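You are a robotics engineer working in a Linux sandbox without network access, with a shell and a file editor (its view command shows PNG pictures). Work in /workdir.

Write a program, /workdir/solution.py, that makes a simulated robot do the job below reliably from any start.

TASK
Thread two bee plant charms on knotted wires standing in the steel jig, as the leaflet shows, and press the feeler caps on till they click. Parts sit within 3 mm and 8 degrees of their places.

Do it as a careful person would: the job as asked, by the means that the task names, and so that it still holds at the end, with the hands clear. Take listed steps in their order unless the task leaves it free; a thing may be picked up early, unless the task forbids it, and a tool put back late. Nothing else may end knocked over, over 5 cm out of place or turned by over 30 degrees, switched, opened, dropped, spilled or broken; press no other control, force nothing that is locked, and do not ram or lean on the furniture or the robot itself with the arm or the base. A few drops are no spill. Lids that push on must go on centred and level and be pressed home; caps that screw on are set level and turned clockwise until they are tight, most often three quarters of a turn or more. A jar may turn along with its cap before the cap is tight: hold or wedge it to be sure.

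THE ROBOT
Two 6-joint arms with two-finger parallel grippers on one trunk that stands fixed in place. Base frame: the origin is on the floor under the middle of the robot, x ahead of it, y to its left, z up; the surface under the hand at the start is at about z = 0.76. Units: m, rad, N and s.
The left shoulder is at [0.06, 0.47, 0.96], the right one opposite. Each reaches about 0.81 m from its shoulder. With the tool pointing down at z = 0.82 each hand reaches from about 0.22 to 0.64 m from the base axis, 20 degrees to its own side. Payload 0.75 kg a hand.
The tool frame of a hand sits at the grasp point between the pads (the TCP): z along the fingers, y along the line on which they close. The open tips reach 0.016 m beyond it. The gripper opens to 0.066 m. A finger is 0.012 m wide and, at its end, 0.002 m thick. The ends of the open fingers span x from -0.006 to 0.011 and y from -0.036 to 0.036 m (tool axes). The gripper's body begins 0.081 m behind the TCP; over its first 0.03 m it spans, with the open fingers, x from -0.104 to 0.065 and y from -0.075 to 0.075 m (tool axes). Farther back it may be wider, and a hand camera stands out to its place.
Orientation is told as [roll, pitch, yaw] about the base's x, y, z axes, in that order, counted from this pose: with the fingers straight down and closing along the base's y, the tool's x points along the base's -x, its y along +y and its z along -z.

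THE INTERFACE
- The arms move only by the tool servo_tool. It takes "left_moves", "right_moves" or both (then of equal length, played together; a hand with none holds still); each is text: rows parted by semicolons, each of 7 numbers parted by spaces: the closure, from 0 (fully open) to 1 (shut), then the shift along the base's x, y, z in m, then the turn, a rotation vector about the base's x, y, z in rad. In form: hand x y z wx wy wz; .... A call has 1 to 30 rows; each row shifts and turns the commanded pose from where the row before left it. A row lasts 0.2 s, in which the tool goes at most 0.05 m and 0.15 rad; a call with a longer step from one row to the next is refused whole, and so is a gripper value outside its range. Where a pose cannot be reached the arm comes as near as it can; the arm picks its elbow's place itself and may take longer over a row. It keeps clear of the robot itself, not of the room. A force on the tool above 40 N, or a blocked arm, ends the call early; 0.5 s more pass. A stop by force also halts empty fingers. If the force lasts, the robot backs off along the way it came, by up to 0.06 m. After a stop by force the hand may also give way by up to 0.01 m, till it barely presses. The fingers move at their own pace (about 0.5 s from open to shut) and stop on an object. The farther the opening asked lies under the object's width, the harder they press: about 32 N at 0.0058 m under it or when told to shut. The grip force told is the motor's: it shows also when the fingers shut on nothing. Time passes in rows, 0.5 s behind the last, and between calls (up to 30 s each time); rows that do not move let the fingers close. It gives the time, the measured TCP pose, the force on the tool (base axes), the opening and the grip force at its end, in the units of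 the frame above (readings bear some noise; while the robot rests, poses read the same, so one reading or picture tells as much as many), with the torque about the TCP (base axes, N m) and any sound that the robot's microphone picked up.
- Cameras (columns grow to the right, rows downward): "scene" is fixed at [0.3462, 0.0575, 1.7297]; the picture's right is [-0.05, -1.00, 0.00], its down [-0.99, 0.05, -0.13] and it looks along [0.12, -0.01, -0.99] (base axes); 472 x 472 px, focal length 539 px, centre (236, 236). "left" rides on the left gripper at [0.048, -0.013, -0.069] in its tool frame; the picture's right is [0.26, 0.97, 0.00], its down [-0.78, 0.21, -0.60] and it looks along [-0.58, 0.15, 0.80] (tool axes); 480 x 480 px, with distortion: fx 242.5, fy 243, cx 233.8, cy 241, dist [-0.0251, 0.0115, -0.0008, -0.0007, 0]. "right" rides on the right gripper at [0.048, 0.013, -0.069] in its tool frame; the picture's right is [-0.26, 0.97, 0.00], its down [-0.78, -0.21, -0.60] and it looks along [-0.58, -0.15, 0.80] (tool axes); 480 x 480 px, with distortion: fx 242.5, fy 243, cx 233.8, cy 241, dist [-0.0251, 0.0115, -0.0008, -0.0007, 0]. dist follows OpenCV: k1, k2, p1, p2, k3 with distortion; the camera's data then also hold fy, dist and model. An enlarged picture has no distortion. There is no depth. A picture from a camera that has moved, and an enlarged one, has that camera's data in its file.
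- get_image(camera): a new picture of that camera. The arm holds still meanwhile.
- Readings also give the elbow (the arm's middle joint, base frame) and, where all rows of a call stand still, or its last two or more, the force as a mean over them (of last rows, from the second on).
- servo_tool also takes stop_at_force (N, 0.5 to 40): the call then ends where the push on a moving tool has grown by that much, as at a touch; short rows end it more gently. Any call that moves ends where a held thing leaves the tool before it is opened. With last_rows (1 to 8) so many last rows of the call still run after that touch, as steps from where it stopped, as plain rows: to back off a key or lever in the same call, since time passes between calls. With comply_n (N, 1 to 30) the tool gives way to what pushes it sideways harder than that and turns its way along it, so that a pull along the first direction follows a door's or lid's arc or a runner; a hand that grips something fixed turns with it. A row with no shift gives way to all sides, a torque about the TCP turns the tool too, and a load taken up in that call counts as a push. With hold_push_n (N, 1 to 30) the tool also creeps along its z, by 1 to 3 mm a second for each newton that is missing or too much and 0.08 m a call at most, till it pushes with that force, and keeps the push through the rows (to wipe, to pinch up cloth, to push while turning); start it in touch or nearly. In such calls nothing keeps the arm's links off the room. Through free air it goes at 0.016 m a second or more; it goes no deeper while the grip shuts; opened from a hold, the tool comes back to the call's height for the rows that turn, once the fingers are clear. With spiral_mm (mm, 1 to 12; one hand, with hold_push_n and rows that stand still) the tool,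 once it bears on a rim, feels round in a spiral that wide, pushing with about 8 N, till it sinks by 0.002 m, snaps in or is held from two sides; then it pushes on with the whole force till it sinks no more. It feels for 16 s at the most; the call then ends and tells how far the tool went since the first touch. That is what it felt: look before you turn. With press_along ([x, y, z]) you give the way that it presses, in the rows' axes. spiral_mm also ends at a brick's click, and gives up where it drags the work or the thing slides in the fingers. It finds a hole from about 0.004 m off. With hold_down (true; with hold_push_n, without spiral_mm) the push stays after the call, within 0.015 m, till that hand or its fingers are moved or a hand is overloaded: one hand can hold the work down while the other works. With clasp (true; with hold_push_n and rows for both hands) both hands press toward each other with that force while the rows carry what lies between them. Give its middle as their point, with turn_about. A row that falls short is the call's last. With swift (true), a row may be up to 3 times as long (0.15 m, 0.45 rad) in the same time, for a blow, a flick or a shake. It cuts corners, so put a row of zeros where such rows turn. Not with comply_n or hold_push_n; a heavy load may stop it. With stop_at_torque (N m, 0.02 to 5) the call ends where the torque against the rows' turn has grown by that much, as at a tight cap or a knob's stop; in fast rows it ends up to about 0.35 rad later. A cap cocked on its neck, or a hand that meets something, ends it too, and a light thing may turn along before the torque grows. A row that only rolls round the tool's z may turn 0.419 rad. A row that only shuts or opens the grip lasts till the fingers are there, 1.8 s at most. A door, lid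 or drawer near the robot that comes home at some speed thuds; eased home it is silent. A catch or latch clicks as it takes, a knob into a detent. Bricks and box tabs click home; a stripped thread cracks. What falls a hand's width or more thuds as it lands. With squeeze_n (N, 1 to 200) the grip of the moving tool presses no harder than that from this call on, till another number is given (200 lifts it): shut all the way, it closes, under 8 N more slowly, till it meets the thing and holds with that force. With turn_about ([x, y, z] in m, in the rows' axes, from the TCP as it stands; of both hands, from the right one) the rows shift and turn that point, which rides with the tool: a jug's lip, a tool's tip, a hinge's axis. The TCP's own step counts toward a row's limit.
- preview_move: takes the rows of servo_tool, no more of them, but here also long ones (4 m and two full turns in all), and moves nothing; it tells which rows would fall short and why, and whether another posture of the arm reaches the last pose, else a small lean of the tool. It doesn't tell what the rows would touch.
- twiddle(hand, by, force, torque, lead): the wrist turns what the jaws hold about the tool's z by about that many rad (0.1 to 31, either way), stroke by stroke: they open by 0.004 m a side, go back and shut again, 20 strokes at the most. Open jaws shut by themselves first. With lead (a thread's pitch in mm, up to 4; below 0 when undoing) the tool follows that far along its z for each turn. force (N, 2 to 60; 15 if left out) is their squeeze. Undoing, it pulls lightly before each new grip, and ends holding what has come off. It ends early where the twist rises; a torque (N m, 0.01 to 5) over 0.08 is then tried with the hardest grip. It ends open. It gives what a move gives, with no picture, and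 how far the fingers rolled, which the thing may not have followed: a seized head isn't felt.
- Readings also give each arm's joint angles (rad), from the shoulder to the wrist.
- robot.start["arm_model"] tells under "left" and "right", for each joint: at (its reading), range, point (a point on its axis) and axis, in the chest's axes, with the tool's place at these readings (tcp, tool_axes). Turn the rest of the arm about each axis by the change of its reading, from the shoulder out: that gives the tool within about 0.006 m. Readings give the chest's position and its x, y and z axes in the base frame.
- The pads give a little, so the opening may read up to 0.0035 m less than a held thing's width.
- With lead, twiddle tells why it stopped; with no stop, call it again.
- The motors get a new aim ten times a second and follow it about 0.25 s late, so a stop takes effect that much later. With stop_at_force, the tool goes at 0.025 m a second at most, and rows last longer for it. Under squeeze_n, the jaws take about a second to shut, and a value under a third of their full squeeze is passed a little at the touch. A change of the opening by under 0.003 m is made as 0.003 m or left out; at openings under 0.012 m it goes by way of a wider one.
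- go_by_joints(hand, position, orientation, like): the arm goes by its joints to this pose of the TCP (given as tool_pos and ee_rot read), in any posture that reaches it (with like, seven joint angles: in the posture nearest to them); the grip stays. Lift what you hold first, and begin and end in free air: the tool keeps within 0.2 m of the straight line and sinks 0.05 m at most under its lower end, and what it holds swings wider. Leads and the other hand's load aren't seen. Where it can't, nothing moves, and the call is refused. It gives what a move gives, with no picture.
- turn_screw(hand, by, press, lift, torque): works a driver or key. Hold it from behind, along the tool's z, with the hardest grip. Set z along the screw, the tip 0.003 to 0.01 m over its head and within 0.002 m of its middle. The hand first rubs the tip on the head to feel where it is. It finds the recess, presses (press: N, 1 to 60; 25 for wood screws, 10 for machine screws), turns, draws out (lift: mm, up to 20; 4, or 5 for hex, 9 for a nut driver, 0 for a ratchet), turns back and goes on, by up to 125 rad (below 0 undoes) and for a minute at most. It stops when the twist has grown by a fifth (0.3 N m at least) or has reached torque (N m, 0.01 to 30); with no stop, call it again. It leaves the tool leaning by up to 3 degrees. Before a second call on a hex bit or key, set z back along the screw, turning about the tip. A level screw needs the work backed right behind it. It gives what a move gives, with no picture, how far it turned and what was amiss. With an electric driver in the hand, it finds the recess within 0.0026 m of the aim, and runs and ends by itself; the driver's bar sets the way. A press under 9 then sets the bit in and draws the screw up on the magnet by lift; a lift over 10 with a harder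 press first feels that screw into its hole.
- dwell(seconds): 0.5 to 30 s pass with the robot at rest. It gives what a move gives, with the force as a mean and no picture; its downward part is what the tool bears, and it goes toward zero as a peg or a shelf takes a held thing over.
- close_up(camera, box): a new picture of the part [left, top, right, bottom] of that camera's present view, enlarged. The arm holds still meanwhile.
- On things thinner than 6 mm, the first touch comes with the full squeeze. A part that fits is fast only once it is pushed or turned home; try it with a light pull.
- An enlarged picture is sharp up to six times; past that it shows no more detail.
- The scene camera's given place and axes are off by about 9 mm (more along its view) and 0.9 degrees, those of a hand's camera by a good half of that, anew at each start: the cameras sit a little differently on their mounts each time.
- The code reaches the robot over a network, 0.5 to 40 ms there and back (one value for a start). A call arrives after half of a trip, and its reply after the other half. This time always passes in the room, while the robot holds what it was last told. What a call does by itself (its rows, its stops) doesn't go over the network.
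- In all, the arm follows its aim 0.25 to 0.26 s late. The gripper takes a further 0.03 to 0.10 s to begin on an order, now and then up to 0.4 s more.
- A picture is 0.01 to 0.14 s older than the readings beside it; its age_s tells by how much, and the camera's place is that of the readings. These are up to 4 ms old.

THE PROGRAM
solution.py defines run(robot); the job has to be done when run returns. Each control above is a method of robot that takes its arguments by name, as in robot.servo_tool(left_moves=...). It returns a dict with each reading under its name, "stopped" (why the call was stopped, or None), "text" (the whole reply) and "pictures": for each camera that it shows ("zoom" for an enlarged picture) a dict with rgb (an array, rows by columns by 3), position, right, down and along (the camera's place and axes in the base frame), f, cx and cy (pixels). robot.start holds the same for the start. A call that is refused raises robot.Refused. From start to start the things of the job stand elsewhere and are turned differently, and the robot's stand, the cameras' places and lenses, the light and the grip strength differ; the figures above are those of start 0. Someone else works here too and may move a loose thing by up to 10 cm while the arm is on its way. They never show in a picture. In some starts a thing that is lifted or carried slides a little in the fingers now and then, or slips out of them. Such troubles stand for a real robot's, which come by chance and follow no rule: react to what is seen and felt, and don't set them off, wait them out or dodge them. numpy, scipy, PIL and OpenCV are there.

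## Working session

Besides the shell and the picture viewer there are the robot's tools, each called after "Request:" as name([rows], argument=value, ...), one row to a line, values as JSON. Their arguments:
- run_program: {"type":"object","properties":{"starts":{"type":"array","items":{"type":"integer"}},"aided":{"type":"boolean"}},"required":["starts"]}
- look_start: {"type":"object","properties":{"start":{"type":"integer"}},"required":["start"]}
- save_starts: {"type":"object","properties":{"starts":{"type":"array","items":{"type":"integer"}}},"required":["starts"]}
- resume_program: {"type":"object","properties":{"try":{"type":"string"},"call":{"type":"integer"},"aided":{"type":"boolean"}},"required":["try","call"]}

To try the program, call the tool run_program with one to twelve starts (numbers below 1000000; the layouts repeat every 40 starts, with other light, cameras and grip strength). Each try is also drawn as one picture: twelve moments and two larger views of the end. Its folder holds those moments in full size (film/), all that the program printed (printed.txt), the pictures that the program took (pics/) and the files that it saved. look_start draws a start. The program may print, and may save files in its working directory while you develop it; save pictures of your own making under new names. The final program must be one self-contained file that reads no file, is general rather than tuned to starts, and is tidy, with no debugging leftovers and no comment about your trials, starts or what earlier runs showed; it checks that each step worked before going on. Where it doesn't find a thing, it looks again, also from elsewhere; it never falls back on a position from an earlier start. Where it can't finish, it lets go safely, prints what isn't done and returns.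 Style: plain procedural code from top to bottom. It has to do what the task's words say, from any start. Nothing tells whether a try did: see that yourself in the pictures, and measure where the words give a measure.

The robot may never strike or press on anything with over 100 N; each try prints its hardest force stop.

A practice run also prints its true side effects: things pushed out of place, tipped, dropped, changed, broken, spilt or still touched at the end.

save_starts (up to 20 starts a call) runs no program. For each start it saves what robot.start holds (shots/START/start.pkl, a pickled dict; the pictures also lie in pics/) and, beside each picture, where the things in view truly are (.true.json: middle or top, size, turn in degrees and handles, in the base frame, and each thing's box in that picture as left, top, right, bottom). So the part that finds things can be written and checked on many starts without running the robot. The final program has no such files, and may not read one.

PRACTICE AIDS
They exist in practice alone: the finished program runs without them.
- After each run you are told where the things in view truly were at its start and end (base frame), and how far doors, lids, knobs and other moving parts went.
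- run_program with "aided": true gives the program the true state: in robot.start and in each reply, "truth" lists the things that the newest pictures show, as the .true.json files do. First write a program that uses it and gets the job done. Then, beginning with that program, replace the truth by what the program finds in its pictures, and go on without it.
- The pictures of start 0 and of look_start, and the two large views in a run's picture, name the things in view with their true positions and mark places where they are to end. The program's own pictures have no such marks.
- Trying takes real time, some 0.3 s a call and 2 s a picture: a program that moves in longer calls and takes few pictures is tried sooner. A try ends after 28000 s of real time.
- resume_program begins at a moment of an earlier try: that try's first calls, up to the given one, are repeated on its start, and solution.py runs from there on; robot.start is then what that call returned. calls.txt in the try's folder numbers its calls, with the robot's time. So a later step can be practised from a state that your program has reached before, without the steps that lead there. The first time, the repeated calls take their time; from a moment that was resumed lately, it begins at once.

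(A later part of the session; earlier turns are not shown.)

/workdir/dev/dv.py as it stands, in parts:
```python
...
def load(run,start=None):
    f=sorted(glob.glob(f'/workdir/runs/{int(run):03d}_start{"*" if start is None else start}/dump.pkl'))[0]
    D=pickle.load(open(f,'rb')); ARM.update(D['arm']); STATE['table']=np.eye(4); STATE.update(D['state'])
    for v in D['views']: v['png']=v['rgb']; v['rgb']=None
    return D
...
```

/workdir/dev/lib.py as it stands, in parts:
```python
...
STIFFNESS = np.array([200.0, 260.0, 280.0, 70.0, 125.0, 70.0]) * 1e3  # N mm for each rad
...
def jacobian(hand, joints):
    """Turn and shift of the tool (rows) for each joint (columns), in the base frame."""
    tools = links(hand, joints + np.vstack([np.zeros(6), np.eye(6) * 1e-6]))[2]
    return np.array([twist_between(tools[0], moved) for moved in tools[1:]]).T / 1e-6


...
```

View /workdir/runs/028_start1/film.png

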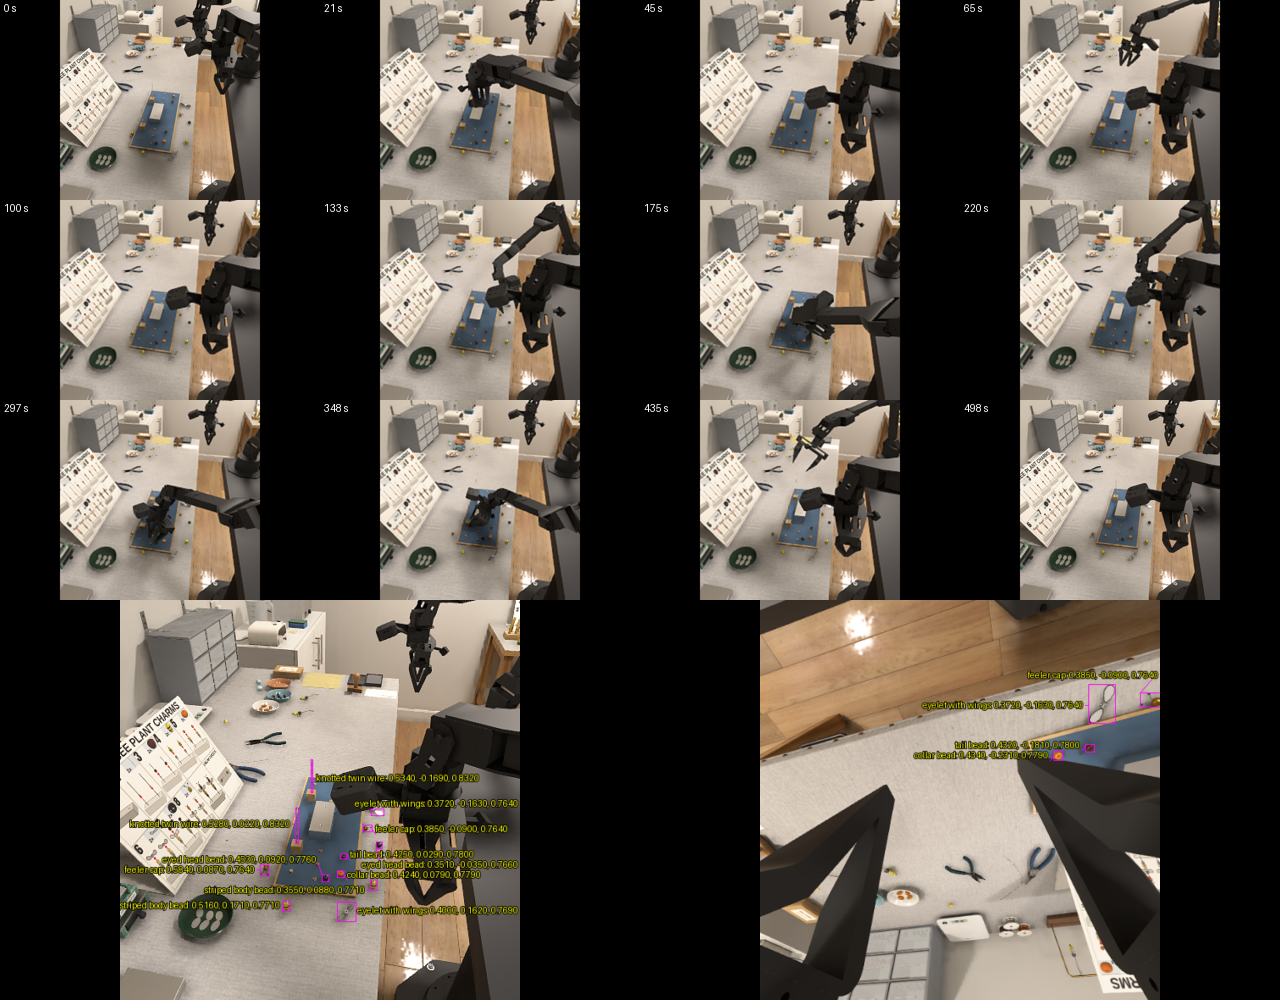

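```bash
cd /workdir; for s in 6 7 9 12 16 18; do echo "=== $s"; grep -E "HEMMED|slides|SLIDE|block|provisional|slid|=====|grasp|push|lay down|Trace|STOPPED|LOST|thread|direct" runs/028_start$s/log.txt | sed 's/  */ /g' | cut -c1-170 | head -42;  grep -E "END" runs/028_start$s/log.txt | awk '$NF>2.5' ; done
```

```text
=== 6
 266.3 v34 ===== wire 0
 266.3 v34 HEMMED wings [ 93.06 133.21 5.53] yaw -86.9 tilt 90.0 inf
 266.3 v34 slides wings [7. 7. 8.8 8.8 8.2 2.4 2.9 2.4 8.2 8.8]
 266.3 v34 SLIDE [-19.8 19.8 0. ] left 0.5 [48. 95. 24.] tool z [ 0.5 0. -0.87] x [-0.87 0. -0.5 ]
 315.7 v34 block [49.21 94.06 21.54] 21.8
 330.5 v34 provisional [-21.09 17.89 -0. ] yaw 0.6 tilt 0.0
 425.4 v50 slid [-16.41 14.91 -0. ] yaw 2.9 tilt 0.0 [('wings', 19)]
 461.5 v54 HEMMED wings [-90.78 26.31 5.77] yaw 179.5 tilt 115.9 7.83134075485775
 461.5 v54 slides wings [7.1 2.4 2.2 2. 2.4 8.4 8.7 8.9 2.5 2.1]
 461.5 v54 SLIDE [36.41 3.07 0. ] left 0.5 [ 54. 101. 24.] tool z [ 0. -0.64 -0.77] x [ 0. -0.77 0.64]
 511.2 v54 block [ 54.55 101.42 24.39] 22.0
 547.6 v54 provisional [16.99 30.3 -0. ] yaw -2.6 tilt 0.0
 647.6 v70 slid [15.73 31.59 -0. ] yaw -2.7 tilt 0.0 [('cap', 25), ('wings', 21)]
 686.6 v74 HEMMED wings [ 92.31 114.79 6.12] yaw -88.8 tilt 89.8 inf
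 686.6 v74 slides wings [6.9 6.2 8.9 8.5 6. 5.6 7.2 6.6 6.3 9.1]
 686.6 v74 SLIDE [-34.93 -13.47 0. ] left 0.3 [48. 95. 24.] tool z [ 0.5 0. -0.87] x [-0.87 0. -0.5 ]
 729.4 v74 block [48.74 94.51 24.56] 21.8
 765.9 v74 provisional [-16.14 11.98 -0. ] yaw 2.7 tilt 0.0
 859.3 v90 slid [-13.95 11.94 -0. ] yaw 2.8 tilt 0.0 []
 895.3 v94 HEMMED wings [-92.57 28.33 5.55] yaw -179.2 tilt 115.8 5.678947010111312
 895.3 v94 grasp wings right [-92.57 28.33 5.55] yaw -179.2 tilt 115.8 width 8 open 10 cost 5.7 tool z [ 0.44 0.01 -0.9 ] x [ 0.01 -1. -0. ]
 993.8 v101 lay down [ -66.98 -265. 4.7 ] yaw 90.0 tilt 90.0 2.2
1237.1 v127 END wings [133.9  123.38   9.34] yaw -86.3 tilt 88.6 3.2
=== 7
 238.5 v33 ===== wire 0
 238.5 v33 HEMMED wings [ 94.06 -161.37 8.08] yaw 177.1 tilt 100.1 inf
 238.5 v33 slides wings [ 8.1 8.1 9.9 10. 9.3 5.2 4.8 5.2 9.3 10. ]
 238.5 v33 SLIDE [-28. 0. 0.] right 0.4 [ 48. -95. 24.] tool z [ 0.5 0. -0.87] x [-0.87 0. -0.5 ]
 281.6 v33 block [ 48.23 -94.78 24.92] 22.0
 316.8 v33 provisional [-22.09 8.11 -0. ] yaw -4.6 tilt 0.0
 417.8 v49 slid [-22.27 7.88 -0. ] yaw -4.0 tilt 0.0 [('head', 7), ('cap', 32)]
 511.8 v62 HEMMED wings [ 98.95 -159.62 8.36] yaw 178.5 tilt 97.6 3.6911329945627243
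 511.8 v62 grasp wings right [ 98.95 -159.62 8.36] yaw 178.5 tilt 97.6 width 7 open 13 cost 3.7 tool z [ 0.16 0.2 -0.97] x [-0.71 0.7 0.03]
 603.7 v68 lay down [ -26.98 -266.45 4.7 ] yaw 90.0 tilt 90.0 2.1
=== 9
 261.1 v34 ===== wire 0
 261.1 v34 HEMMED head [ 69.24 -14.56 16.6 ] yaw 117.2 tilt 0.5 2.2611851491833956
 261.1 v34 grasp head left [ 69.24 -14.56 16.6 ] yaw 117.2 tilt 0.5 width 13 open 22 cost 2.3 tool z [ 0.49 -0.13 -0.86] x [-0.84 0.22 -0.5 ]
 356.3 v40 lay down [-68. 254. 10.03] yaw -151.5 tilt 175.5 26.0
 387.2 v42 HEMMED cap [ 93.96 -147.55 6.2 ] yaw -159.9 tilt 79.6 inf
 387.2 v42 slides cap [6.6 6.6 8.7 8.7 7.8 1.1 1.1 2.3 9.1 9.9]
 387.2 v42 SLIDE [-19.8 19.8 0. ] right 0.7 [ 48. -95. 24.] tool z [ 0.64 0. -0.77] x [-0.77 0. -0.64]
 427.8 v42 block [ 48.13 -94.5 24.95] 21.7
 459.8 v42 provisional [-13.33 24.25 -0. ] yaw -3.7 tilt 0.0
 560.9 v58 slid [-14.26 23.54 -0. ] yaw -2.2 tilt 0.0 []
 593.4 v62 END cap [ 114.75 -167.49    5.7 ] yaw 22.1 tilt 79.5 2.7
=== 12
 234.9 v32 ===== wire 0
 234.9 v32 HEMMED wings [76.88 25.3 15.72] yaw 53.9 tilt 17.9 9.368251887120806
 234.9 v32 slides wings [10.6 10.6 11.8 11.8 11.8 11.9 12.3 12.2 12.2 12.2]
 234.9 v32 push wings right [76.88 25.3 15.72] yaw 53.9 tilt 17.9 -> [74.97 31.36 15.72] yaw 72.1 tilt 17.9 from [104.09 -0.8 16.88] way [-12.36 20.57 0. ] tool z [ 0.44 
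 287.8 v34 pushed to [92.74 21.61 14.53] [-5.4, -4.3, 0.9]
 313.3 v36 HEMMED wings [72.11 25.85 15.21] yaw 89.1 tilt 19.6 inf
 313.3 v36 slides wings [11.9 11.9 13.1 13.1 13.1 13.6 13.6 13.5 13.5 13.5]
 313.3 v36 push wings right [72.11 25.85 15.21] yaw 89.1 tilt 19.6 -> [76.83 37.48 15.21] yaw 110.8 tilt 19.6 from [83.31 14.87 17.81] way [ 5.99 23.24 0. ] tool z [ 0.26
 358.6 v38 pushed to [89.7 40.21 16.01] [-6.9, -4.8, 1.3]
 376.4 v40 HEMMED wings [73.69 26.98 15.27] yaw 140.4 tilt 21.1 inf
 376.4 v40 slides wings [10.8 10.8 12. 12. 12. 12.4 12.5 12.3 12.4 12.3]
 376.4 v40 push wings right [73.69 26.98 15.27] yaw 140.4 tilt 21.1 -> [66.42 29.89 15.27] yaw 152.1 tilt 21.1 from [88.28 32.6 16.86] way [-11.91 1.49 0. ] tool z [ 0.24
 443.5 v43 pushed to [78.19 36.4 13.91] [8.2, 4.8, -1.1]
 470.6 v45 HEMMED wings [64.7 34.19 14.99] yaw -127.5 tilt 90.8 inf
 470.6 v45 slides wings [12.5 12.5 13.7 13.7 13.7 14.2 10.6 10.3 10.5 14. ]
 470.6 v45 SLIDE [-19.8 -19.8 0. ] left 0.7 [ 54. 101. 24.] tool z [ 0. -0.64 -0.77] x [ 0. -0.77 0.64]
 518.1 v45 block [ 54.5 101.36 25. ] 21.8
 554.1 v45 STOPPED left stopped in row 4 (left hand): the arm was blocked; the commanded pose is now the measured one
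 554.1 v45 KEYS {'stops so far': 1, 'stopped in row 4 (left hand)': 'the arm was blocked; the commanded pose is now the measured one'}
 555.0 v45 provisional [ -2.21 -18.8 -0. ] yaw 5.0 tilt 0.0
 653.6 v61 slid [ -8.59 -12.84 -0. ] yaw 1.2 tilt 0.0 [('wings', 5)]
 684.2 v65 HEMMED wings [66.83 31.84 14.74] yaw -127.6 tilt 90.3 3.171883335717504
 684.2 v65 grasp wings right [66.83 31.84 14.74] yaw -127.6 tilt 90.3 width 8 open 17 cost 3.2 tool z [ 0.24 0.28 -0.93] x [-0.59 -0.72 -0.37]
 741.0 v70 lay down [ -89.3 -283.37 4.7 ] yaw 90.0 tilt 90.0 2.1
=== 16
 321.4 v38 ===== wire 0
 321.4 v38 HEMMED wings [ 92.32 -40.23 6.82] yaw -179.7 tilt 109.9 inf
 321.4 v38 slides wings [7.4 7.4 9.1 9.6 9. 6.3 7. 6.2 8.6 9.2]
 321.4 v38 SLIDE [-19.8 -19.8 0. ] right 0.1 [ 54. -101. 24.] tool z [ 0. 0.5 -0.87] x [-0. -0.87 -0.5 ]
 360.6 v38 block [ 53.52 -100.8 24.85] 21.8
 378.5 v38 provisional [-19.55 -14.86 -0. ] yaw -0.9 tilt 0.0
 477.0 v54 slid [-16.96 -12.93 -0. ] yaw -3.0 tilt 0.0 []
 509.0 v58 HEMMED wings [101.65 -31.67 8.41] yaw 178.8 tilt 98.3 6.81902715160804
 509.0 v58 slides wings [5.5 9. 9.5 9.9 9.8 6. 5.2 6.1 9. 9.3]
 509.0 v58 SLIDE [-11.7 12.34 0. ] right 0.1 [ 54. -101. 24.] tool z [ 0. 0.5 -0.87] x [-0. -0.87 -0.5 ]
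 544.9 v58 block [ 54.18 -101.15 25. ] 21.8
 576.8 v58 provisional [-32.19 20.22 -0. ] yaw -6.3 tilt 0.0
 677.7 v74 slid [-34.47 17.55 -0. ] yaw -5.1 tilt 0.0 [('body', 6), ('cap', 14), ('wings', 9)]
 712.2 v78 HEMMED wings [-95.36 -67.6 4.54] yaw 60.2 tilt 92.1 5.290577447323462
 712.2 v78 grasp wings right [-95.36 -67.6 4.54] yaw 60.2 tilt 92.1 width 8 open 10 cost 5.3 tool z [ 0.13 0.37 -0.92] x [-0.22 -0.89 -0.39]
 791.1 v83 lay down [ -9.28 -275.45 4.7 ] yaw 90.0 tilt 90.0 2.1
 831.0 v85 HEMMED wings [116.58 -48.96 7.64] yaw -49.8 tilt 89.7 6.775722625119393
 831.0 v85 slides wings [3.2 7. 9.3 9.9 9.1 7.8 5.3 6.5 7. 8. ]
 955.3 v99 grasp wire right [ 48.93 -97.27 133.54] yaw -0.0 tilt 3.1 width 5 open 14 cost 0.0 tool z [ 0.74 0.01 -0.67] x [-0.67 0.01 -0.74]
1009.9 v104 direct 0.05555555555555553
1009.9 v104 thread wire right 0 12 tool z [ 0.71 0.15 -0.69] x [-0.68 -0.15 -0.72]
1083.6 v112 ===== wire 1
1107.9 v116 HEMMED wings [116.58 -48.96 7.64] yaw -49.8 tilt 89.7 4.813482944029195
1107.9 v116 slides wings [ 3.2 7. 9.3 10. 9.2 7.8 5.3 6.5 7. 8. ]
1107.9 v116 grasp wings right [116.58 -48.96 7.64] yaw -49.8 tilt 89.7 width 7 open 13 cost 4.8 tool z [ 0.31 0.24 -0.92] x [-0.66 0.75 -0.03]
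1180.4 v122 HEMMED wings [117.07 -48.65 7.14] yaw -47.9 tilt 89.4 5.53093684590105
1180.4 v122 slides wings [ 3.8 7.4 9.2 10. 9.2 8.3 6.8 8.4 8.4 8.5]
1180.4 v122 grasp wings right [117.07 -48.65 7.14] yaw -47.9 tilt 89.4 width 7 open 13 cost 5.5 tool z [ 0.23 0.33 -0.91] x [ 0.69 -0.72 -0.09]
1270.3 v128 HEMMED wings [117.78 -48.24 7.35] yaw -48.1 tilt 89.4 7.097997317270139
1270.3 v128 slides wings [5.2 8.7 9.2 9.9 9.2 8.2 7.3 8.4 8.9 9.2]
1270.3 v128 grasp wings right [117.78 -48.24 7.35] yaw -48.1 tilt 89.4 width 7 open 13 cost 7.1 tool z [ 0.23 0.33 -0.91] x [-0.69 0.72 0.08]
1346.1 v134 HEMMED wings [122.05 -45.43 7.33] yaw 128.6 tilt 89.3 7.669448711439731
1346.1 v134 slides wings [4.9 8.7 9.1 9.9 9.1 7.9 7.1 8.2 8.9 9.2]
1346.1 v134 grasp wings right [122.05 -45.43 7.33] yaw 128.6 tilt 89.3 width 7 open 13 cost 7.7 tool z [ 0.2 0.37 -0.91] x [ 0.68 -0.72 -0.14]
1425.5 v140 HEMMED wings [122.79 -44.78 7.32] yaw 128.2 tilt 89.4 8.16452071065813
1425.5 v140 slides wings [4.8 8.6 9.2 9.9 9.1 7.8 6.9 8.1 8.9 9.1]
1425.5 v140 grasp wings right [122.79 -44.78 7.32] yaw 128.2 tilt 89.4 width 7 open 13 cost 8.2 tool z [ 0.38 0.16 -0.91] x [-0.59 0.8 -0.1 ]
1498.0 v146 HEMMED wings [123.84 -43.75 7.24] yaw 127.0 tilt 89.3 9.777919092602607
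1498.0 v146 slides wings [4.6 8.6 9.2 9.8 9.1 7.7 6.8 8. 8.8 9.1]
1498.0 v146 grasp wings right [123.84 -43.75 7.24] yaw 127.0 tilt 89.3 width 7 open 13 cost 9.8 tool z [ 0.21 0.36 -0.91] x [ 0.66 -0.74 -0.14]
1571.9 v150 END cap [-90.95  77.72   5.46] yaw 126.5 tilt 104.5 2.6
1571.9 v150 END wings [124.98 -43.9    7.16] yaw 127.9 tilt 89.4 10.3
=== 18
 363.1 v45 ===== wire 0
 363.1 v45 HEMMED cap [ 95.78 129.65 5.65] yaw 141.4 tilt 82.6 inf
 363.1 v45 slides cap [7.6 7.6 9.4 9.4 8.8 4.2 3.6 4.2 8.9 9.4]
 363.1 v45 SLIDE [-28. 0. 0.] left 0.5 [48. 95. 24.] tool z [ 0.64 0. -0.77] x [-0.77 0. -0.64]
 411.3 v45 block [47.74 95. 24.51] 21.8
 444.7 v45 provisional [-20.63 -6.01 -0. ] yaw 5.1 tilt 0.0
 540.5 v61 slid [-21.98 -4.94 -0. ] yaw 4.1 tilt 0.0 []
 573.9 v65 END cap [127.44 125.86   7.32] yaw 137.2 tilt 83.4 3.1
```

```bash
cd /workdir; for s in 8 11; do echo "=== $s"; grep -E "HEMMED|slides|SLIDE|block|provisional|slid|=====|grasp|push|lay down|Trace|STOPPED|LOST|thread|direct|calibrated" runs/028_start$s/log.txt | sed 's/  */ /g' | cut -c1-170 | head -62; done
```

```text
=== 8
 40.1 v7 calibrated left 7 [1.6 0.5 0.9 1.4 1.6 1. 1.4] [-17. -7. 11. 40. -8. 24.] [-5.03 -2.65 0.51 -0.96 3.8 2.48]
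 84.8 v15 calibrated right 8 [4.1 4.7 1.3 5.6 1.4 2.9 2.6 1.3] [ 10. -13. 14. 32. 5. 8.] [ 4.33 2.02 -0.35 -0.27 -3.01 1.75]
5019.4 v609 ===== wire 0
5019.4 v609 HEMMED body [98.54 63.74 7.03] yaw 157.4 tilt 95.0 inf
5019.4 v609 slides body [6.7 6.7 9.7 9.9 8.2 1.4 1.3 1.2 7.9 9.7]
5019.4 v609 SLIDE [-19.8 -19.8 0. ] left 0.8 [48. 95. 24.] tool z [ 0.64 0. -0.77] x [-0.77 0. -0.64]
5057.8 v609 block [46.02 97.51 21.91] 0.0
5057.8 v609 provisional [-0. -0. -0.] yaw 0.0 tilt 0.0
5111.4 v617 calibrated left 8 [10.2 1.2 0.6 0.9 8.6 0.9 0.7 0.8] [-27. -4. 8. 41. -6. 20.] [ 0.43 0.88 -0.68 -0.05 0.01 0.04]
5155.9 v625 calibrated right 8 [ 1.5 13.9 1.4 1.3 15. 2.3 0.6 14.3] [ 23. 17. -10. 27. 3. 7.] [-1.9 0.23 0.65 -0.07 -0.16 -0.09]
5155.9 v625 slid [ -8.51 -35.79 -0. ] yaw -3.3 tilt 0.0 []
5426.7 v662 HEMMED body [144.52 43.37 5.54] yaw 104.3 tilt 84.4 inf
5426.7 v662 push body right [144.52 43.37 5.54] yaw 104.3 tilt 84.4 -> [148.01 53.64 5.54] yaw 135.0 tilt 84.4 from [144.37 22.98 7.36] way [-6.22 23.18 0. ] tool z [ 0.4
5461.6 v664 pushed to [139.24 46.95 4.07] [-3.7, -2.7, 1.3]
5475.4 v666 HEMMED body [140.45 62.42 5.67] yaw 89.1 tilt 85.2 inf
5475.4 v666 push body right [140.45 62.42 5.67] yaw 89.1 tilt 85.2 -> [150.35 60.88 5.67] yaw 70.1 tilt 85.2 from [128.12 61.17 6.48] way [11.81 2.11 0. ] tool z [ 0.46 0
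5501.0 v668 pushed to [140.46 66.69 4.08] [-6.9, -4.9, 1.3]
5521.7 v670 HEMMED body [146.43 57.83 5.29] yaw -115.6 tilt 95.6 inf
7018.4 v882 grasp wire left [ 53.38 100.11 133.36] yaw 0.0 tilt 2.6 width 5 open 14 cost 0.0 tool z [ 0.23 -0.7 -0.67] x [-0.21 0.64 -0.74]
7063.6 v887 direct 0.05555555555555553
7063.6 v887 thread wire left 0 48 tool z [ 0.64 -0.29 -0.71] x [-0.65 0.29 -0.7 ]
7136.3 v897 direct 0.07213728244768242
7136.3 v897 thread wire left 0 48 tool z [ 0.63 -0.32 -0.71] x [-0.64 0.32 -0.7 ]
7199.8 v905 ===== wire 1
7199.8 v905 HEMMED body [146.43 57.83 5.29] yaw -115.6 tilt 95.6 inf
7199.8 v905 push body right [146.43 57.83 5.29] yaw -115.6 tilt 95.6 -> [150.29 62.47 5.29] yaw -100.6 tilt 95.6 from [134.69 39.68 7.25] way [6.73 9.94 0. ] tool z [ 0.4
7248.0 v908 pushed to [143.77 51.06 6.15] [-7.7, -4.6, 2.2]
7268.2 v910 HEMMED body [150.74 65.04 5.94] yaw -115.6 tilt 95.7 inf
7268.2 v910 push body right [150.74 65.04 5.94] yaw -115.6 tilt 95.7 -> [154.97 63.02 5.94] yaw -104.6 tilt 95.7 from [137.93 72.26 6.67] way [ 6.25 -10.24 0. ] tool z [ 
7298.6 v912 pushed to [146.23 63.07 4.58] [0.7, 0.5, -1.2]
7315.7 v914 HEMMED body [154.77 62.61 5.7 ] yaw -114.0 tilt 95.8 inf
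=== 11
 41.7 v8 calibrated left 8 [1.8 1.1 1.3 1.2 1.5 2.5 1.6 1. ] [ 6. -5. 4. -55. -10. -11.] [ 3.29 7.69 0.87 -1.43 2.69 5.14]
 85.9 v16 calibrated right 8 [1.4 1.3 0.6 0.5 0.8 2. 1. 1.1] [ -4. -2. -8. 38. 9. -17.] [ -7.07 -10.6 -1.98 -3.63 4.01 2.19]
 257.5 v33 ===== wire 0
 257.5 v33 HEMMED wings [ 76.79 -23.17 16.21] yaw -19.2 tilt 1.6 6.620523706000508
 257.5 v33 slides wings [ 8.8 8.8 12. 11.7 8.3 6.4 6.7 6.3 10.5 12. ]
 257.5 v33 SLIDE [-19.8 -19.8 0. ] right 0.5 [ 48. -95. 24.] tool z [ 0.5 0. -0.87] x [-0.87 0. -0.5 ]
 297.5 v33 block [ 48.15 -94.94 20.78] 21.8
 312.6 v33 provisional [-20.12 -18.26 -0. ] yaw -0.3 tilt 0.0
 371.7 v41 calibrated left 8 [4.7 3.3 4. 2.3 2.9 2.7 3.9 6.8] [-12. -20. 17. -54. -13. -11.] [ 1.12 -0.81 -0.04 0.03 0.1 0.05]
 416.8 v49 calibrated right 8 [3.2 2.3 6.5 2. 2.6 2.8 3.4 5.5] [ 14. -24. 9. 40. 6. -16.] [-1.83 0.5 0.19 -0.14 -0.15 -0.09]
 416.8 v49 slid [-16.54 -16.3 -0. ] yaw -2.8 tilt 0.0 [('cap', 23)]
 449.4 v53 HEMMED wings [ 79.01 -23.04 18.79] yaw 161.4 tilt 1.7 6.3818580983802375
 449.4 v53 slides wings [ 3.5 10. 12.3 11.6 10.1 6.2 5.3 4.3 6.2 11.7]
 529.6 v61 HEMMED cap [-89.81 -51.77 4.53] yaw 19.4 tilt 78.0 inf
 529.6 v61 slides cap [7.6 2.3 2.8 2.7 2.7 9.5 9.3 9. 2.3 2.2]
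 529.6 v61 SLIDE [36.46 -1.74 0. ] right 0.5 [ 54. -101. 24.] tool z [ 0. 0.64 -0.77] x [-0. 0.77 0.64]
 560.8 v61 push cap left [-89.81 -51.77 4.53] yaw 19.4 tilt 78.0 -> [-88.67 -47.25 4.53] yaw 19.4 tilt 78.0 from [-95.39 -67.67 7.94] way [ 1.64 11.89 0. ] tool z [ 0.34 
 653.0 v65 pushed to [-94.36 -56.01 5.55] [2.0, -6.5, -2.3]
 671.6 v67 HEMMED cap [-89.22 -44.64 6.3 ] yaw -161.6 tilt 79.8 inf
 671.6 v67 slides cap [7.8 1. 1.4 1.3 1.4 9.7 9.5 9.2 1.1 0.8]
 671.6 v67 SLIDE [36.46 -1.74 0. ] right 0.5 [ 54. -101. 24.] tool z [ 0. 0.64 -0.77] x [-0. 0.77 0.64]
 720.4 v67 block [ 54.58 -101.71 24.79] 21.8
 758.8 v67 provisional [ 16.13 -31.21 -0. ] yaw 2.8 tilt 0.0
 812.8 v75 calibrated left 8 [5.3 4.6 3.4 2.4 4. 3.2 4.5 5.4] [ -6. -24. 18. -53. -12. -13.] [-0.19 0.33 0.12 -0.04 0.01 0.01]
 857.6 v83 calibrated right 8 [4.2 4.9 7.3 2. 3.5 4.1 4.6 4.3] [ 5. -23. 1. 38. 12. -17.] [ 3. 0.12 -0.24 0.03 0.27 -0.06]
 857.6 v83 slid [ 15.39 -32.79 -0. ] yaw 2.4 tilt 0.0 [('body', 8), ('head', 36)]
 936.9 v91 grasp wire left [ 56.44 94.23 134.53] yaw -0.0 tilt 0.3 width 5 open 14 cost 0.0 tool z [ 0.61 -0. -0.79] x [-0.79 -0. -0.61]
1004.2 v97 direct 0.05555555555555553
1004.2 v97 thread wire left 0 0 tool z [ 0.63 0. -0.77] x [-0.77 0. -0.63]
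1524.6 v168 grasp wire right [ 51.56 -99.96 133.4 ] yaw -0.0 tilt 3.1 width 5 open 14 cost 0.0 tool z [ 0.73 0.03 -0.68] x [-0.68 0.03 -0.73]
1587.2 v173 direct 0.05555555555555553
1587.2 v173 thread wire right 1 0 tool z [ 0.71 0.01 -0.7 ] x [-0.7 -0. -0.71]
1653.9 v181 ===== wire 1
1726.0 v189 HEMMED wings [ 79.88 -24.03 18.95] yaw 161.5 tilt 1.8 inf
1726.0 v189 slides wings [ 8.8 10. 11.6 11.5 5.3 4.3 4.6 6.1 10. 10.3]
1726.0 v189 SLIDE [-32.94 54.02 0. ] left 1.1 [48. 95. 24.] tool z [ 0.34 0. -0.94] x [0.94 0. 0.34]
1751.7 v189 block [47.74 94.26 24.31] 21.8
1788.7 v189 provisional [-30. 16.7 -0. ] yaw -0.8 tilt 0.0
1845.7 v197 calibrated left 8 [ 8.9 1.9 17.5 5.9 2.1 19.2 14.9 11.5] [ 43. -44. 29. -52. -27. -12.] [-1.88 9.04 0.58 -6.57 -2.47 0.63]
1886.4 v205 calibrated left 8 [ 8.3 9.7 11.1 4.5 2.6 13.3 12.3 15.9] [ 14. -66. 51. -48. -18. -13.] [ 2.19 5.08 -0.19 1.07 1.14 -2.78]
1931.4 v213 calibrated right 8 [ 6.2 7.3 7.3 12.4 4. 2.2 16.9 23.4] [-41. -33. 22. 38. -2. -13.] [-5.68 0.17 0.61 0.14 -0.42 -0.26]
1931.4 v213 slid [-16.77 8.79 -0. ] yaw 6.6 tilt 0.0 []
2447.8 v274 HEMMED wings [ 79.64 -25.9 23.84] yaw -17.6 tilt 4.7 1.0253447216440525
2447.8 v274 grasp wings left [ 79.64 -25.9 23.84] yaw -17.6 tilt 4.7 width 9 open 18 cost 1.0 tool z [ 0.04 -0.74 -0.67] x [ 0.05 0.67 -0.74]
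2528.7 v280 lay down [-46.82 40.88 15.9 ] yaw 96.0 tilt 0.0 0.6
```

```bash
cd /workdir/dev; cat > t1.py <<'E'
from dv import *
import sys
D=load(28,sys.argv[1]); t0,t1=float(sys.argv[2]),float(sys.argv[3])
q0=None
for hand,row,aim,q,clock,stop,ft,op,ff in D['trace']:
    if t0<=clock<=t1:
        if q0 is None: q0=q; a0=aim; print(q)
        J=jacobian(hand,q); tau=J[3:].T@ft[:3]+J[:3].T@ft[3:]*1e3
        print('%.1f'%clock,row[3:].round(1),'aim',((aim-a0)*1e3).round(),'q',((q-q0)*1e3).round(),'tau/K',(-tau/STIFFNESS*1e3).round(),ft[:3],op,ff)
E
python t1.py 1 309 347; python t1.py 0 450 490 | cut -c1-190
```

```text
[ 0.92  0.98  1.05 -0.87  0.79  1.43]
309.7 [-0.1  0.4 -1.3] aim [0. 0. 0. 0. 0. 0.] q [0. 0. 0. 0. 0. 0.] tau/K [ 1.  4.  1.  2. -2.  0.] [-0.4  0.8  1.8] 33.9 0.0
310.9 [0. 0. 0.] aim [ 0.  1.  0.  1.  1. -0.] q [ 1. -0.  3. -7. -5.  7.] tau/K [-7. 14.  7.  3.  1. -1.] [-2.3 -0.8  6. ] 21.9 22.0
312.4 [-2.9 -2.8  0. ] aim [ 7.  3. -4.  1.  7.  3.] q [ 1. -0.  3. -7. -5.  7.] tau/K [ 1. 11.  3.  2. -2. -1.] [-2.7  3.1  5.1] 21.9 21.8
313.9 [-2.9 -2.8  0. ] aim [14.  5. -8.  2. 14.  7.] q [ 1. -0.  2. -6. -4.  7.] tau/K [ 4. 11.  4.  6. -0. -1.] [-0.4  2.8  4.6] 21.9 22.5
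315.4 [-2.9 -2.8 -0. ] aim [ 22.   7. -13.   2.  20.  10.] q [ 2.  1.  0. -7. -0. 11.] tau/K [10.  5.  1.  4. -3. -0.] [0.5 4.3 2.7] 21.9 22.1
317.0 [-2.9 -2.8 -0. ] aim [ 29.  10. -17.   3.  26.  14.] q [  4.   7. -14.  -0.  16.  11.] tau/K [13.  4. -1.  4. -7. -0.] [-0.7  6.7  2.6] 22.1 22.0
318.5 [-2.9 -2.8 -0. ] aim [ 36.  12. -23.   4.  33.  17.] q [  4.  10. -21.   3.  23.   7.] tau/K [16.  4.  0.  6. -5. -1.] [1.9 5.6 2.1] 22.1 22.3
320.0 [-2.9 -2.8 -0. ] aim [ 43.  15. -28.   5.  40.  20.] q [  6.  12. -26.   4.  30.   7.] tau/K [15.  4.  1.  7. -4.  0.] [2.2 5.  1.8] 22.1 22.0
321.5 [-2.9 -2.8 -0. ] aim [ 50.  18. -33.   6.  46.  22.] q [  7.  16. -34.   5.  40.   9.] tau/K [17.  3. -2.  5. -7. -0.] [0.6 7.2 1.9] 22.1 22.1
323.1 [-2.9 -2.8 -0. ] aim [ 57.  21. -39.   8.  53.  25.] q [  8.  17. -37.   6.  42.   9.] tau/K [19.  3.  1.  9. -4.  0.] [3.6 5.4 1.3] 22.1 22.0
324.6 [-2.9 -2.8 -0. ] aim [ 64.  24. -45.   9.  60.  27.] q [ 10.  22. -45.   5.  52.  11.] tau/K [21.  3. -2.  8. -9.  1.] [1.4 8.3 2.2] 22.1 22.0
326.1 [-2.9 -2.8 -0. ] aim [ 71.  27. -52.  10.  67.  30.] q [ 11.  24. -49.   5.  59.  13.] tau/K [27.  1. -1. 11. -8.  1.] [4.8 7.8 1. ] 22.1 22.7
327.6 [-2.9 -2.8 -0. ] aim [ 78.  30. -59.  12.  74.  32.] q [ 13.  29. -59.   5.  70.  14.] tau/K [ 26.   3.  -2.  10. -11.   1.] [ 1.9 10.1  2.6] 22.2 22.0
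329.1 [-2.9 -2.8 -0. ] aim [ 85.  34. -66.  13.  81.  34.] q [ 14.  32. -66.   5.  78.  16.] tau/K [ 28.   5.  -2.  12. -12.   1.] [ 2.6 10.3  3.2] 22.2 21.5
330.7 [-2.9 -2.8 -0. ] aim [ 92.  37. -73.  15.  89.  36.] q [ 15.  36. -73.   7.  85.  16.] tau/K [ 29.   5.  -2.  14. -13.   1.] [ 2.3 11.1  3.4] 22.2 21.7
332.2 [-2.9 -2.8 -0. ] aim [ 99.  41. -81.  17.  96.  37.] q [ 16.  39. -79.   8.  92.  16.] tau/K [ 32.   4.  -2.  14. -14.   1.] [ 2.5 11.9  3.3] 22.2 22.0
333.7 [-2.9 -2.8 -0. ] aim [106.  45. -89.  19. 103.  39.] q [ 18.  42. -86.   7.  99.  18.] tau/K [ 33.   3.  -3.  14. -15.   1.] [ 2.8 12.   2.9] 22.2 22.3
335.2 [-2.9 -2.8 -0. ] aim [113.  49. -97.  20. 111.  40.] q [ 19.  48. -97.   9. 112.  18.] tau/K [ 36.   4.  -3.  16. -17.   2.] [ 2.6 13.7  3.7] 22.4 22.5
336.8 [-2.9 -2.8 -0. ] aim [ 120.   53. -105.   22.  118.   42.] q [  20.   52. -105.   10.  120.   18.] tau/K [ 35.   4.  -4.  15. -18.   2.] [ 1.8 14.   3.8] 22.599999999999998 21.8
338.3 [-2.9 -2.8 -0. ] aim [ 127.   57. -113.   24.  126.   43.] q [  22.   56. -113.   10.  129.   18.] tau/K [ 40.   5.  -4.  18. -19.   2.] [ 3.2 14.9  4. ] 22.599999999999998 21.8
339.8 [-2.9 -2.8 -0. ] aim [ 134.   62. -122.   26.  134.   44.] q [  23.   60. -121.   12.  136.   18.] tau/K [ 40.   6.  -4.  19. -20.   2.] [ 2.2 15.8  4.9] 22.599999999999998 22.0
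341.4 [-2.9 -2.7 -0. ] aim [ 141.   66. -131.   28.  141.   45.] q [  24.   65. -130.   12.  145.   18.] tau/K [ 47.   5.  -5.  20. -23.   2.] [ 3.  17.8  4.7] 22.599999999999998 22.1
342.9 [-2.9 -2.7 -0. ] aim [ 147.   71. -140.   30.  149.   46.] q [  26.   72. -145.   14.  160.   16.] tau/K [ 44.   4.  -6.  19. -24.   2.] [ 1.8 17.9  4.7] 22.700000000000003 21.3
344.4 [-2.9 -2.7 -0. ] aim [ 154.   75. -150.   32.  157.   47.] q [  69.   77. -157.   23.  162.   32.] tau/K [ 32.   7.  -4.  14. -21.   0.] [-0.6 15.2  5.8] 22.2 22.0
346.1 [45.2 34.8 13.3] aim [  68.   63. -164.   27.  168.   29.] q [  68.   77. -160.   31.  166.   28.] tau/K [-1.  1. -2. -2. -5.  1.] [-3.1  3.1  1.4] 22.2 22.2
[ 0.36  0.88  1.26  0.92  0.91 -1.67]
450.2 [-4.3  1.6 -6.9] aim [0. 0. 0. 0. 0. 0.] q [0. 0. 0. 0. 0. 0.] tau/K [3. 2. 2. 0. 2. 0.] [1.5 0.6 0.6] 34.1 0.1
451.3 [0. 0. 0.] aim [-2.  0.  2.  0.  0. -0.] q [-2.  0.  0.  2. -2. -1.] tau/K [-0.  7.  3. -2. -2. -0.] [-0.8  0.4  3.7] 21.8 32.3
452.9 [-4. -0.  0.] aim [  1. -12.  26.   8.  -9. -11.] q [ -4.  -2.  11.  21. -10. -15.] tau/K [  2.  13.  12. -13.   6.  -0.] [ 7.3 -3.1  4.4] 22.0 31.4
454.4 [-4.  -0.1  0. ] aim [  4. -23.  49.  16. -18. -22.] q [ -3. -10.  30.  35. -27. -26.] tau/K [  4.  12.  17. -18.  14.  -0.] [12.8 -6.2  2.1] 22.0 32.0
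455.9 [-4.  -0.1  0.1] aim [  7. -35.  72.  25. -27. -32.] q [ -3. -21.  52.  42. -38. -32.] tau/K [  6.  12.  18. -19.  18.  -1.] [13.9 -6.4  1.7] 22.0 32.3
457.4 [-4.  -0.3  0. ] aim [ 10. -46.  95.  33. -36. -42.] q [ -3. -32.  75.  51. -46. -37.] tau/K [  6.  10.  17. -19.  19.  -2.] [13.9 -6.6  0.4] 22.0 31.7
458.9 [-4.  -0.6  0.1] aim [ 14. -56. 115.  41. -45. -51.] q [ -3. -41.  92.  56. -52. -41.] tau/K [  8.  13.  18. -20.  17.  -2.] [13.5 -5.5  2. ] 22.0 32.1
460.5 [-3.9 -0.9  0. ] aim [ 19. -66. 135.  49. -53. -59.] q [ -2. -51. 114.  67. -64. -50.] tau/K [  9.  11.  17. -17.  17.  -2.] [13.9 -5.3  1.3] 22.0 32.1
462.0 [-3.8 -1.2  0.1] aim [ 24. -75. 153.  56. -62. -66.] q [ -2. -60. 133.  76. -73. -56.] tau/K [ 13.  12.  19. -19.  20.  -2.] [15.6 -5.   1. ] 21.8 32.2
463.5 [-3.7 -1.6  0. ] aim [ 30. -82. 169.  63. -70. -71.] q [ -1. -67. 147.  80. -81. -60.] tau/K [ 10.  11.  17. -19.  17.  -2.] [13.  -4.6  1. ] 21.8 32.2
465.1 [-3.5 -2.   0.1] aim [ 36. -89. 183.  70. -79. -76.] q [  1. -77. 166.  86. -91. -63.] tau/K [ 15.  10.  16. -17.  18.  -4.] [13.4 -2.9  1. ] 21.8 31.7
466.6 [-3.1 -2.5  0. ] aim [ 43. -95. 194.  76. -86. -77.] q [  2. -81. 174.  90. -97. -66.] tau/K [ 18.  10.  17. -14.  19.  -2.] [14.5 -1.9  1.1] 21.8 31.5
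468.1 [-2.9 -2.7  0.1] aim [ 51. -99. 203.  81. -94. -78.] q [   3.  -87.  186.   96. -105.  -70.] tau/K [ 16.   9.  17. -14.  19.  -2.] [14.9 -2.8  0.5] 22.0 31.7
469.6 [-2.6 -3.  -0. ] aim [  59. -102.  209.   85. -101.  -78.] q [   4.  -90.  192.  100. -113.  -72.] tau/K [ 20.  11.  16. -12.  17.  -2.] [13.7 -0.3  2. ] 22.0 31.5
471.1 [-2.6 -3.1  0. ] aim [  66. -105.  215.   89. -108.  -76.] q [   6.  -93.  198.  102. -119.  -73.] tau/K [25. 10. 16. -9. 19. -2.] [14.5  1.3  1.8] 22.0 31.9
472.7 [-2.5 -3.1  0. ] aim [  74. -108.  220.   93. -114.  -75.] q [   8.  -96.  203.  102. -127.  -71.] tau/K [23. 11. 14. -9. 15. -2.] [11.8  2.1  2.8] 22.0 31.9
474.2 [-2.4 -3.2 -0. ] aim [  82. -110.  225.   97. -121.  -73.] q [   9.  -99.  208.  103. -134.  -70.] tau/K [28. 12. 16. -9. 19. -1.] [14.4  2.7  2.4] 22.0 32.3
475.7 [-2.4 -3.2  0. ] aim [  90. -112.  229.  100. -128.  -71.] q [  11. -101.  211.  104. -140.  -68.] tau/K [29. 14. 15. -6. 17. -1.] [12.7  4.6  4.1] 22.0 32.0
477.3 [-2.4 -3.2  0. ] aim [  99. -114.  233.  103. -134.  -69.] q [  13. -103.  217.  107. -148.  -68.] tau/K [30.  9. 14. -4. 19. -1.] [14.   4.   1.4] 22.0 32.4
478.8 [-2.4 -3.2  0.1] aim [ 107. -116.  237.  106. -140.  -66.] q [  14. -105.  221.  108. -153.  -67.] tau/K [33. 12. 13. -2. 17. -0.] [11.7  6.6  3.6] 22.0 32.2
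480.3 [-2.4 -3.2  0.1] aim [ 115. -118.  240.  110. -147.  -63.] q [  16. -108.  225.  110. -162.  -66.] tau/K [34. 14. 14. -2. 18.  0.] [12.1  7.   4.4] 22.0 32.1
481.8 [-2.4 -3.2 -0. ] aim [ 123. -120.  244.  113. -153.  -61.] q [  17. -110.  229.  112. -167.  -64.] tau/K [39. 11. 14.  0. 21.  0.] [13.6  8.3  3.1] 22.0 32.0
483.4 [-2.4 -3.2 -0. ] aim [ 131. -121.  247.  116. -160.  -58.] q [  19. -112.  233.  114. -174.  -64.] tau/K [39. 14. 13.  1. 18.  0.] [11.3  9.9  5.1] 22.0 31.9
484.9 [-2.4 -3.2 -0. ] aim [ 139. -122.  250.  119. -166.  -56.] q [  21. -114.  236.  114. -179.  -61.] tau/K [40. 13. 12.  4. 18.  1.] [10.9 10.6  4.6] 22.2 31.9
486.4 [-2.5 -3.2 -0.1] aim [ 148. -124.  253.  123. -172.  -53.] q [  23. -118.  242.  117. -188.  -60.] tau/K [43. 13. 12.  3. 20.  1.] [11.9 10.9  4.3] 22.2 32.0
487.9 [-2.3 -3.3 -0.1] aim [  24. -114.  252.  111. -186.  -54.] q [  23. -117.  242.  114. -190.  -56.] tau/K [-2. -2.  0. -2.  1. -0.] [ 1.2 -1.4 -1.4] 22.2 32.3
488.8 [ 4.2 -1.7  9.8] aim [  24. -128.  245.  111. -186.  -54.] q [  23. -117.  242.  114. -190.  -56.] tau/K [  1. -12.  -6.   4.  -0.  -2.] [ 1.2 -0.1 -5.7] 22.2 32.8
489.9 [0. 0. 0.] aim [  24. -128.  245.  111. -186.  -54.] q [  23. -117.  241.  114. -190.  -59.] tau/K [ 1. -4. -0.  2.  2.  1.] [ 1.9 -0.5 -2.2] 36.3 0.1
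```

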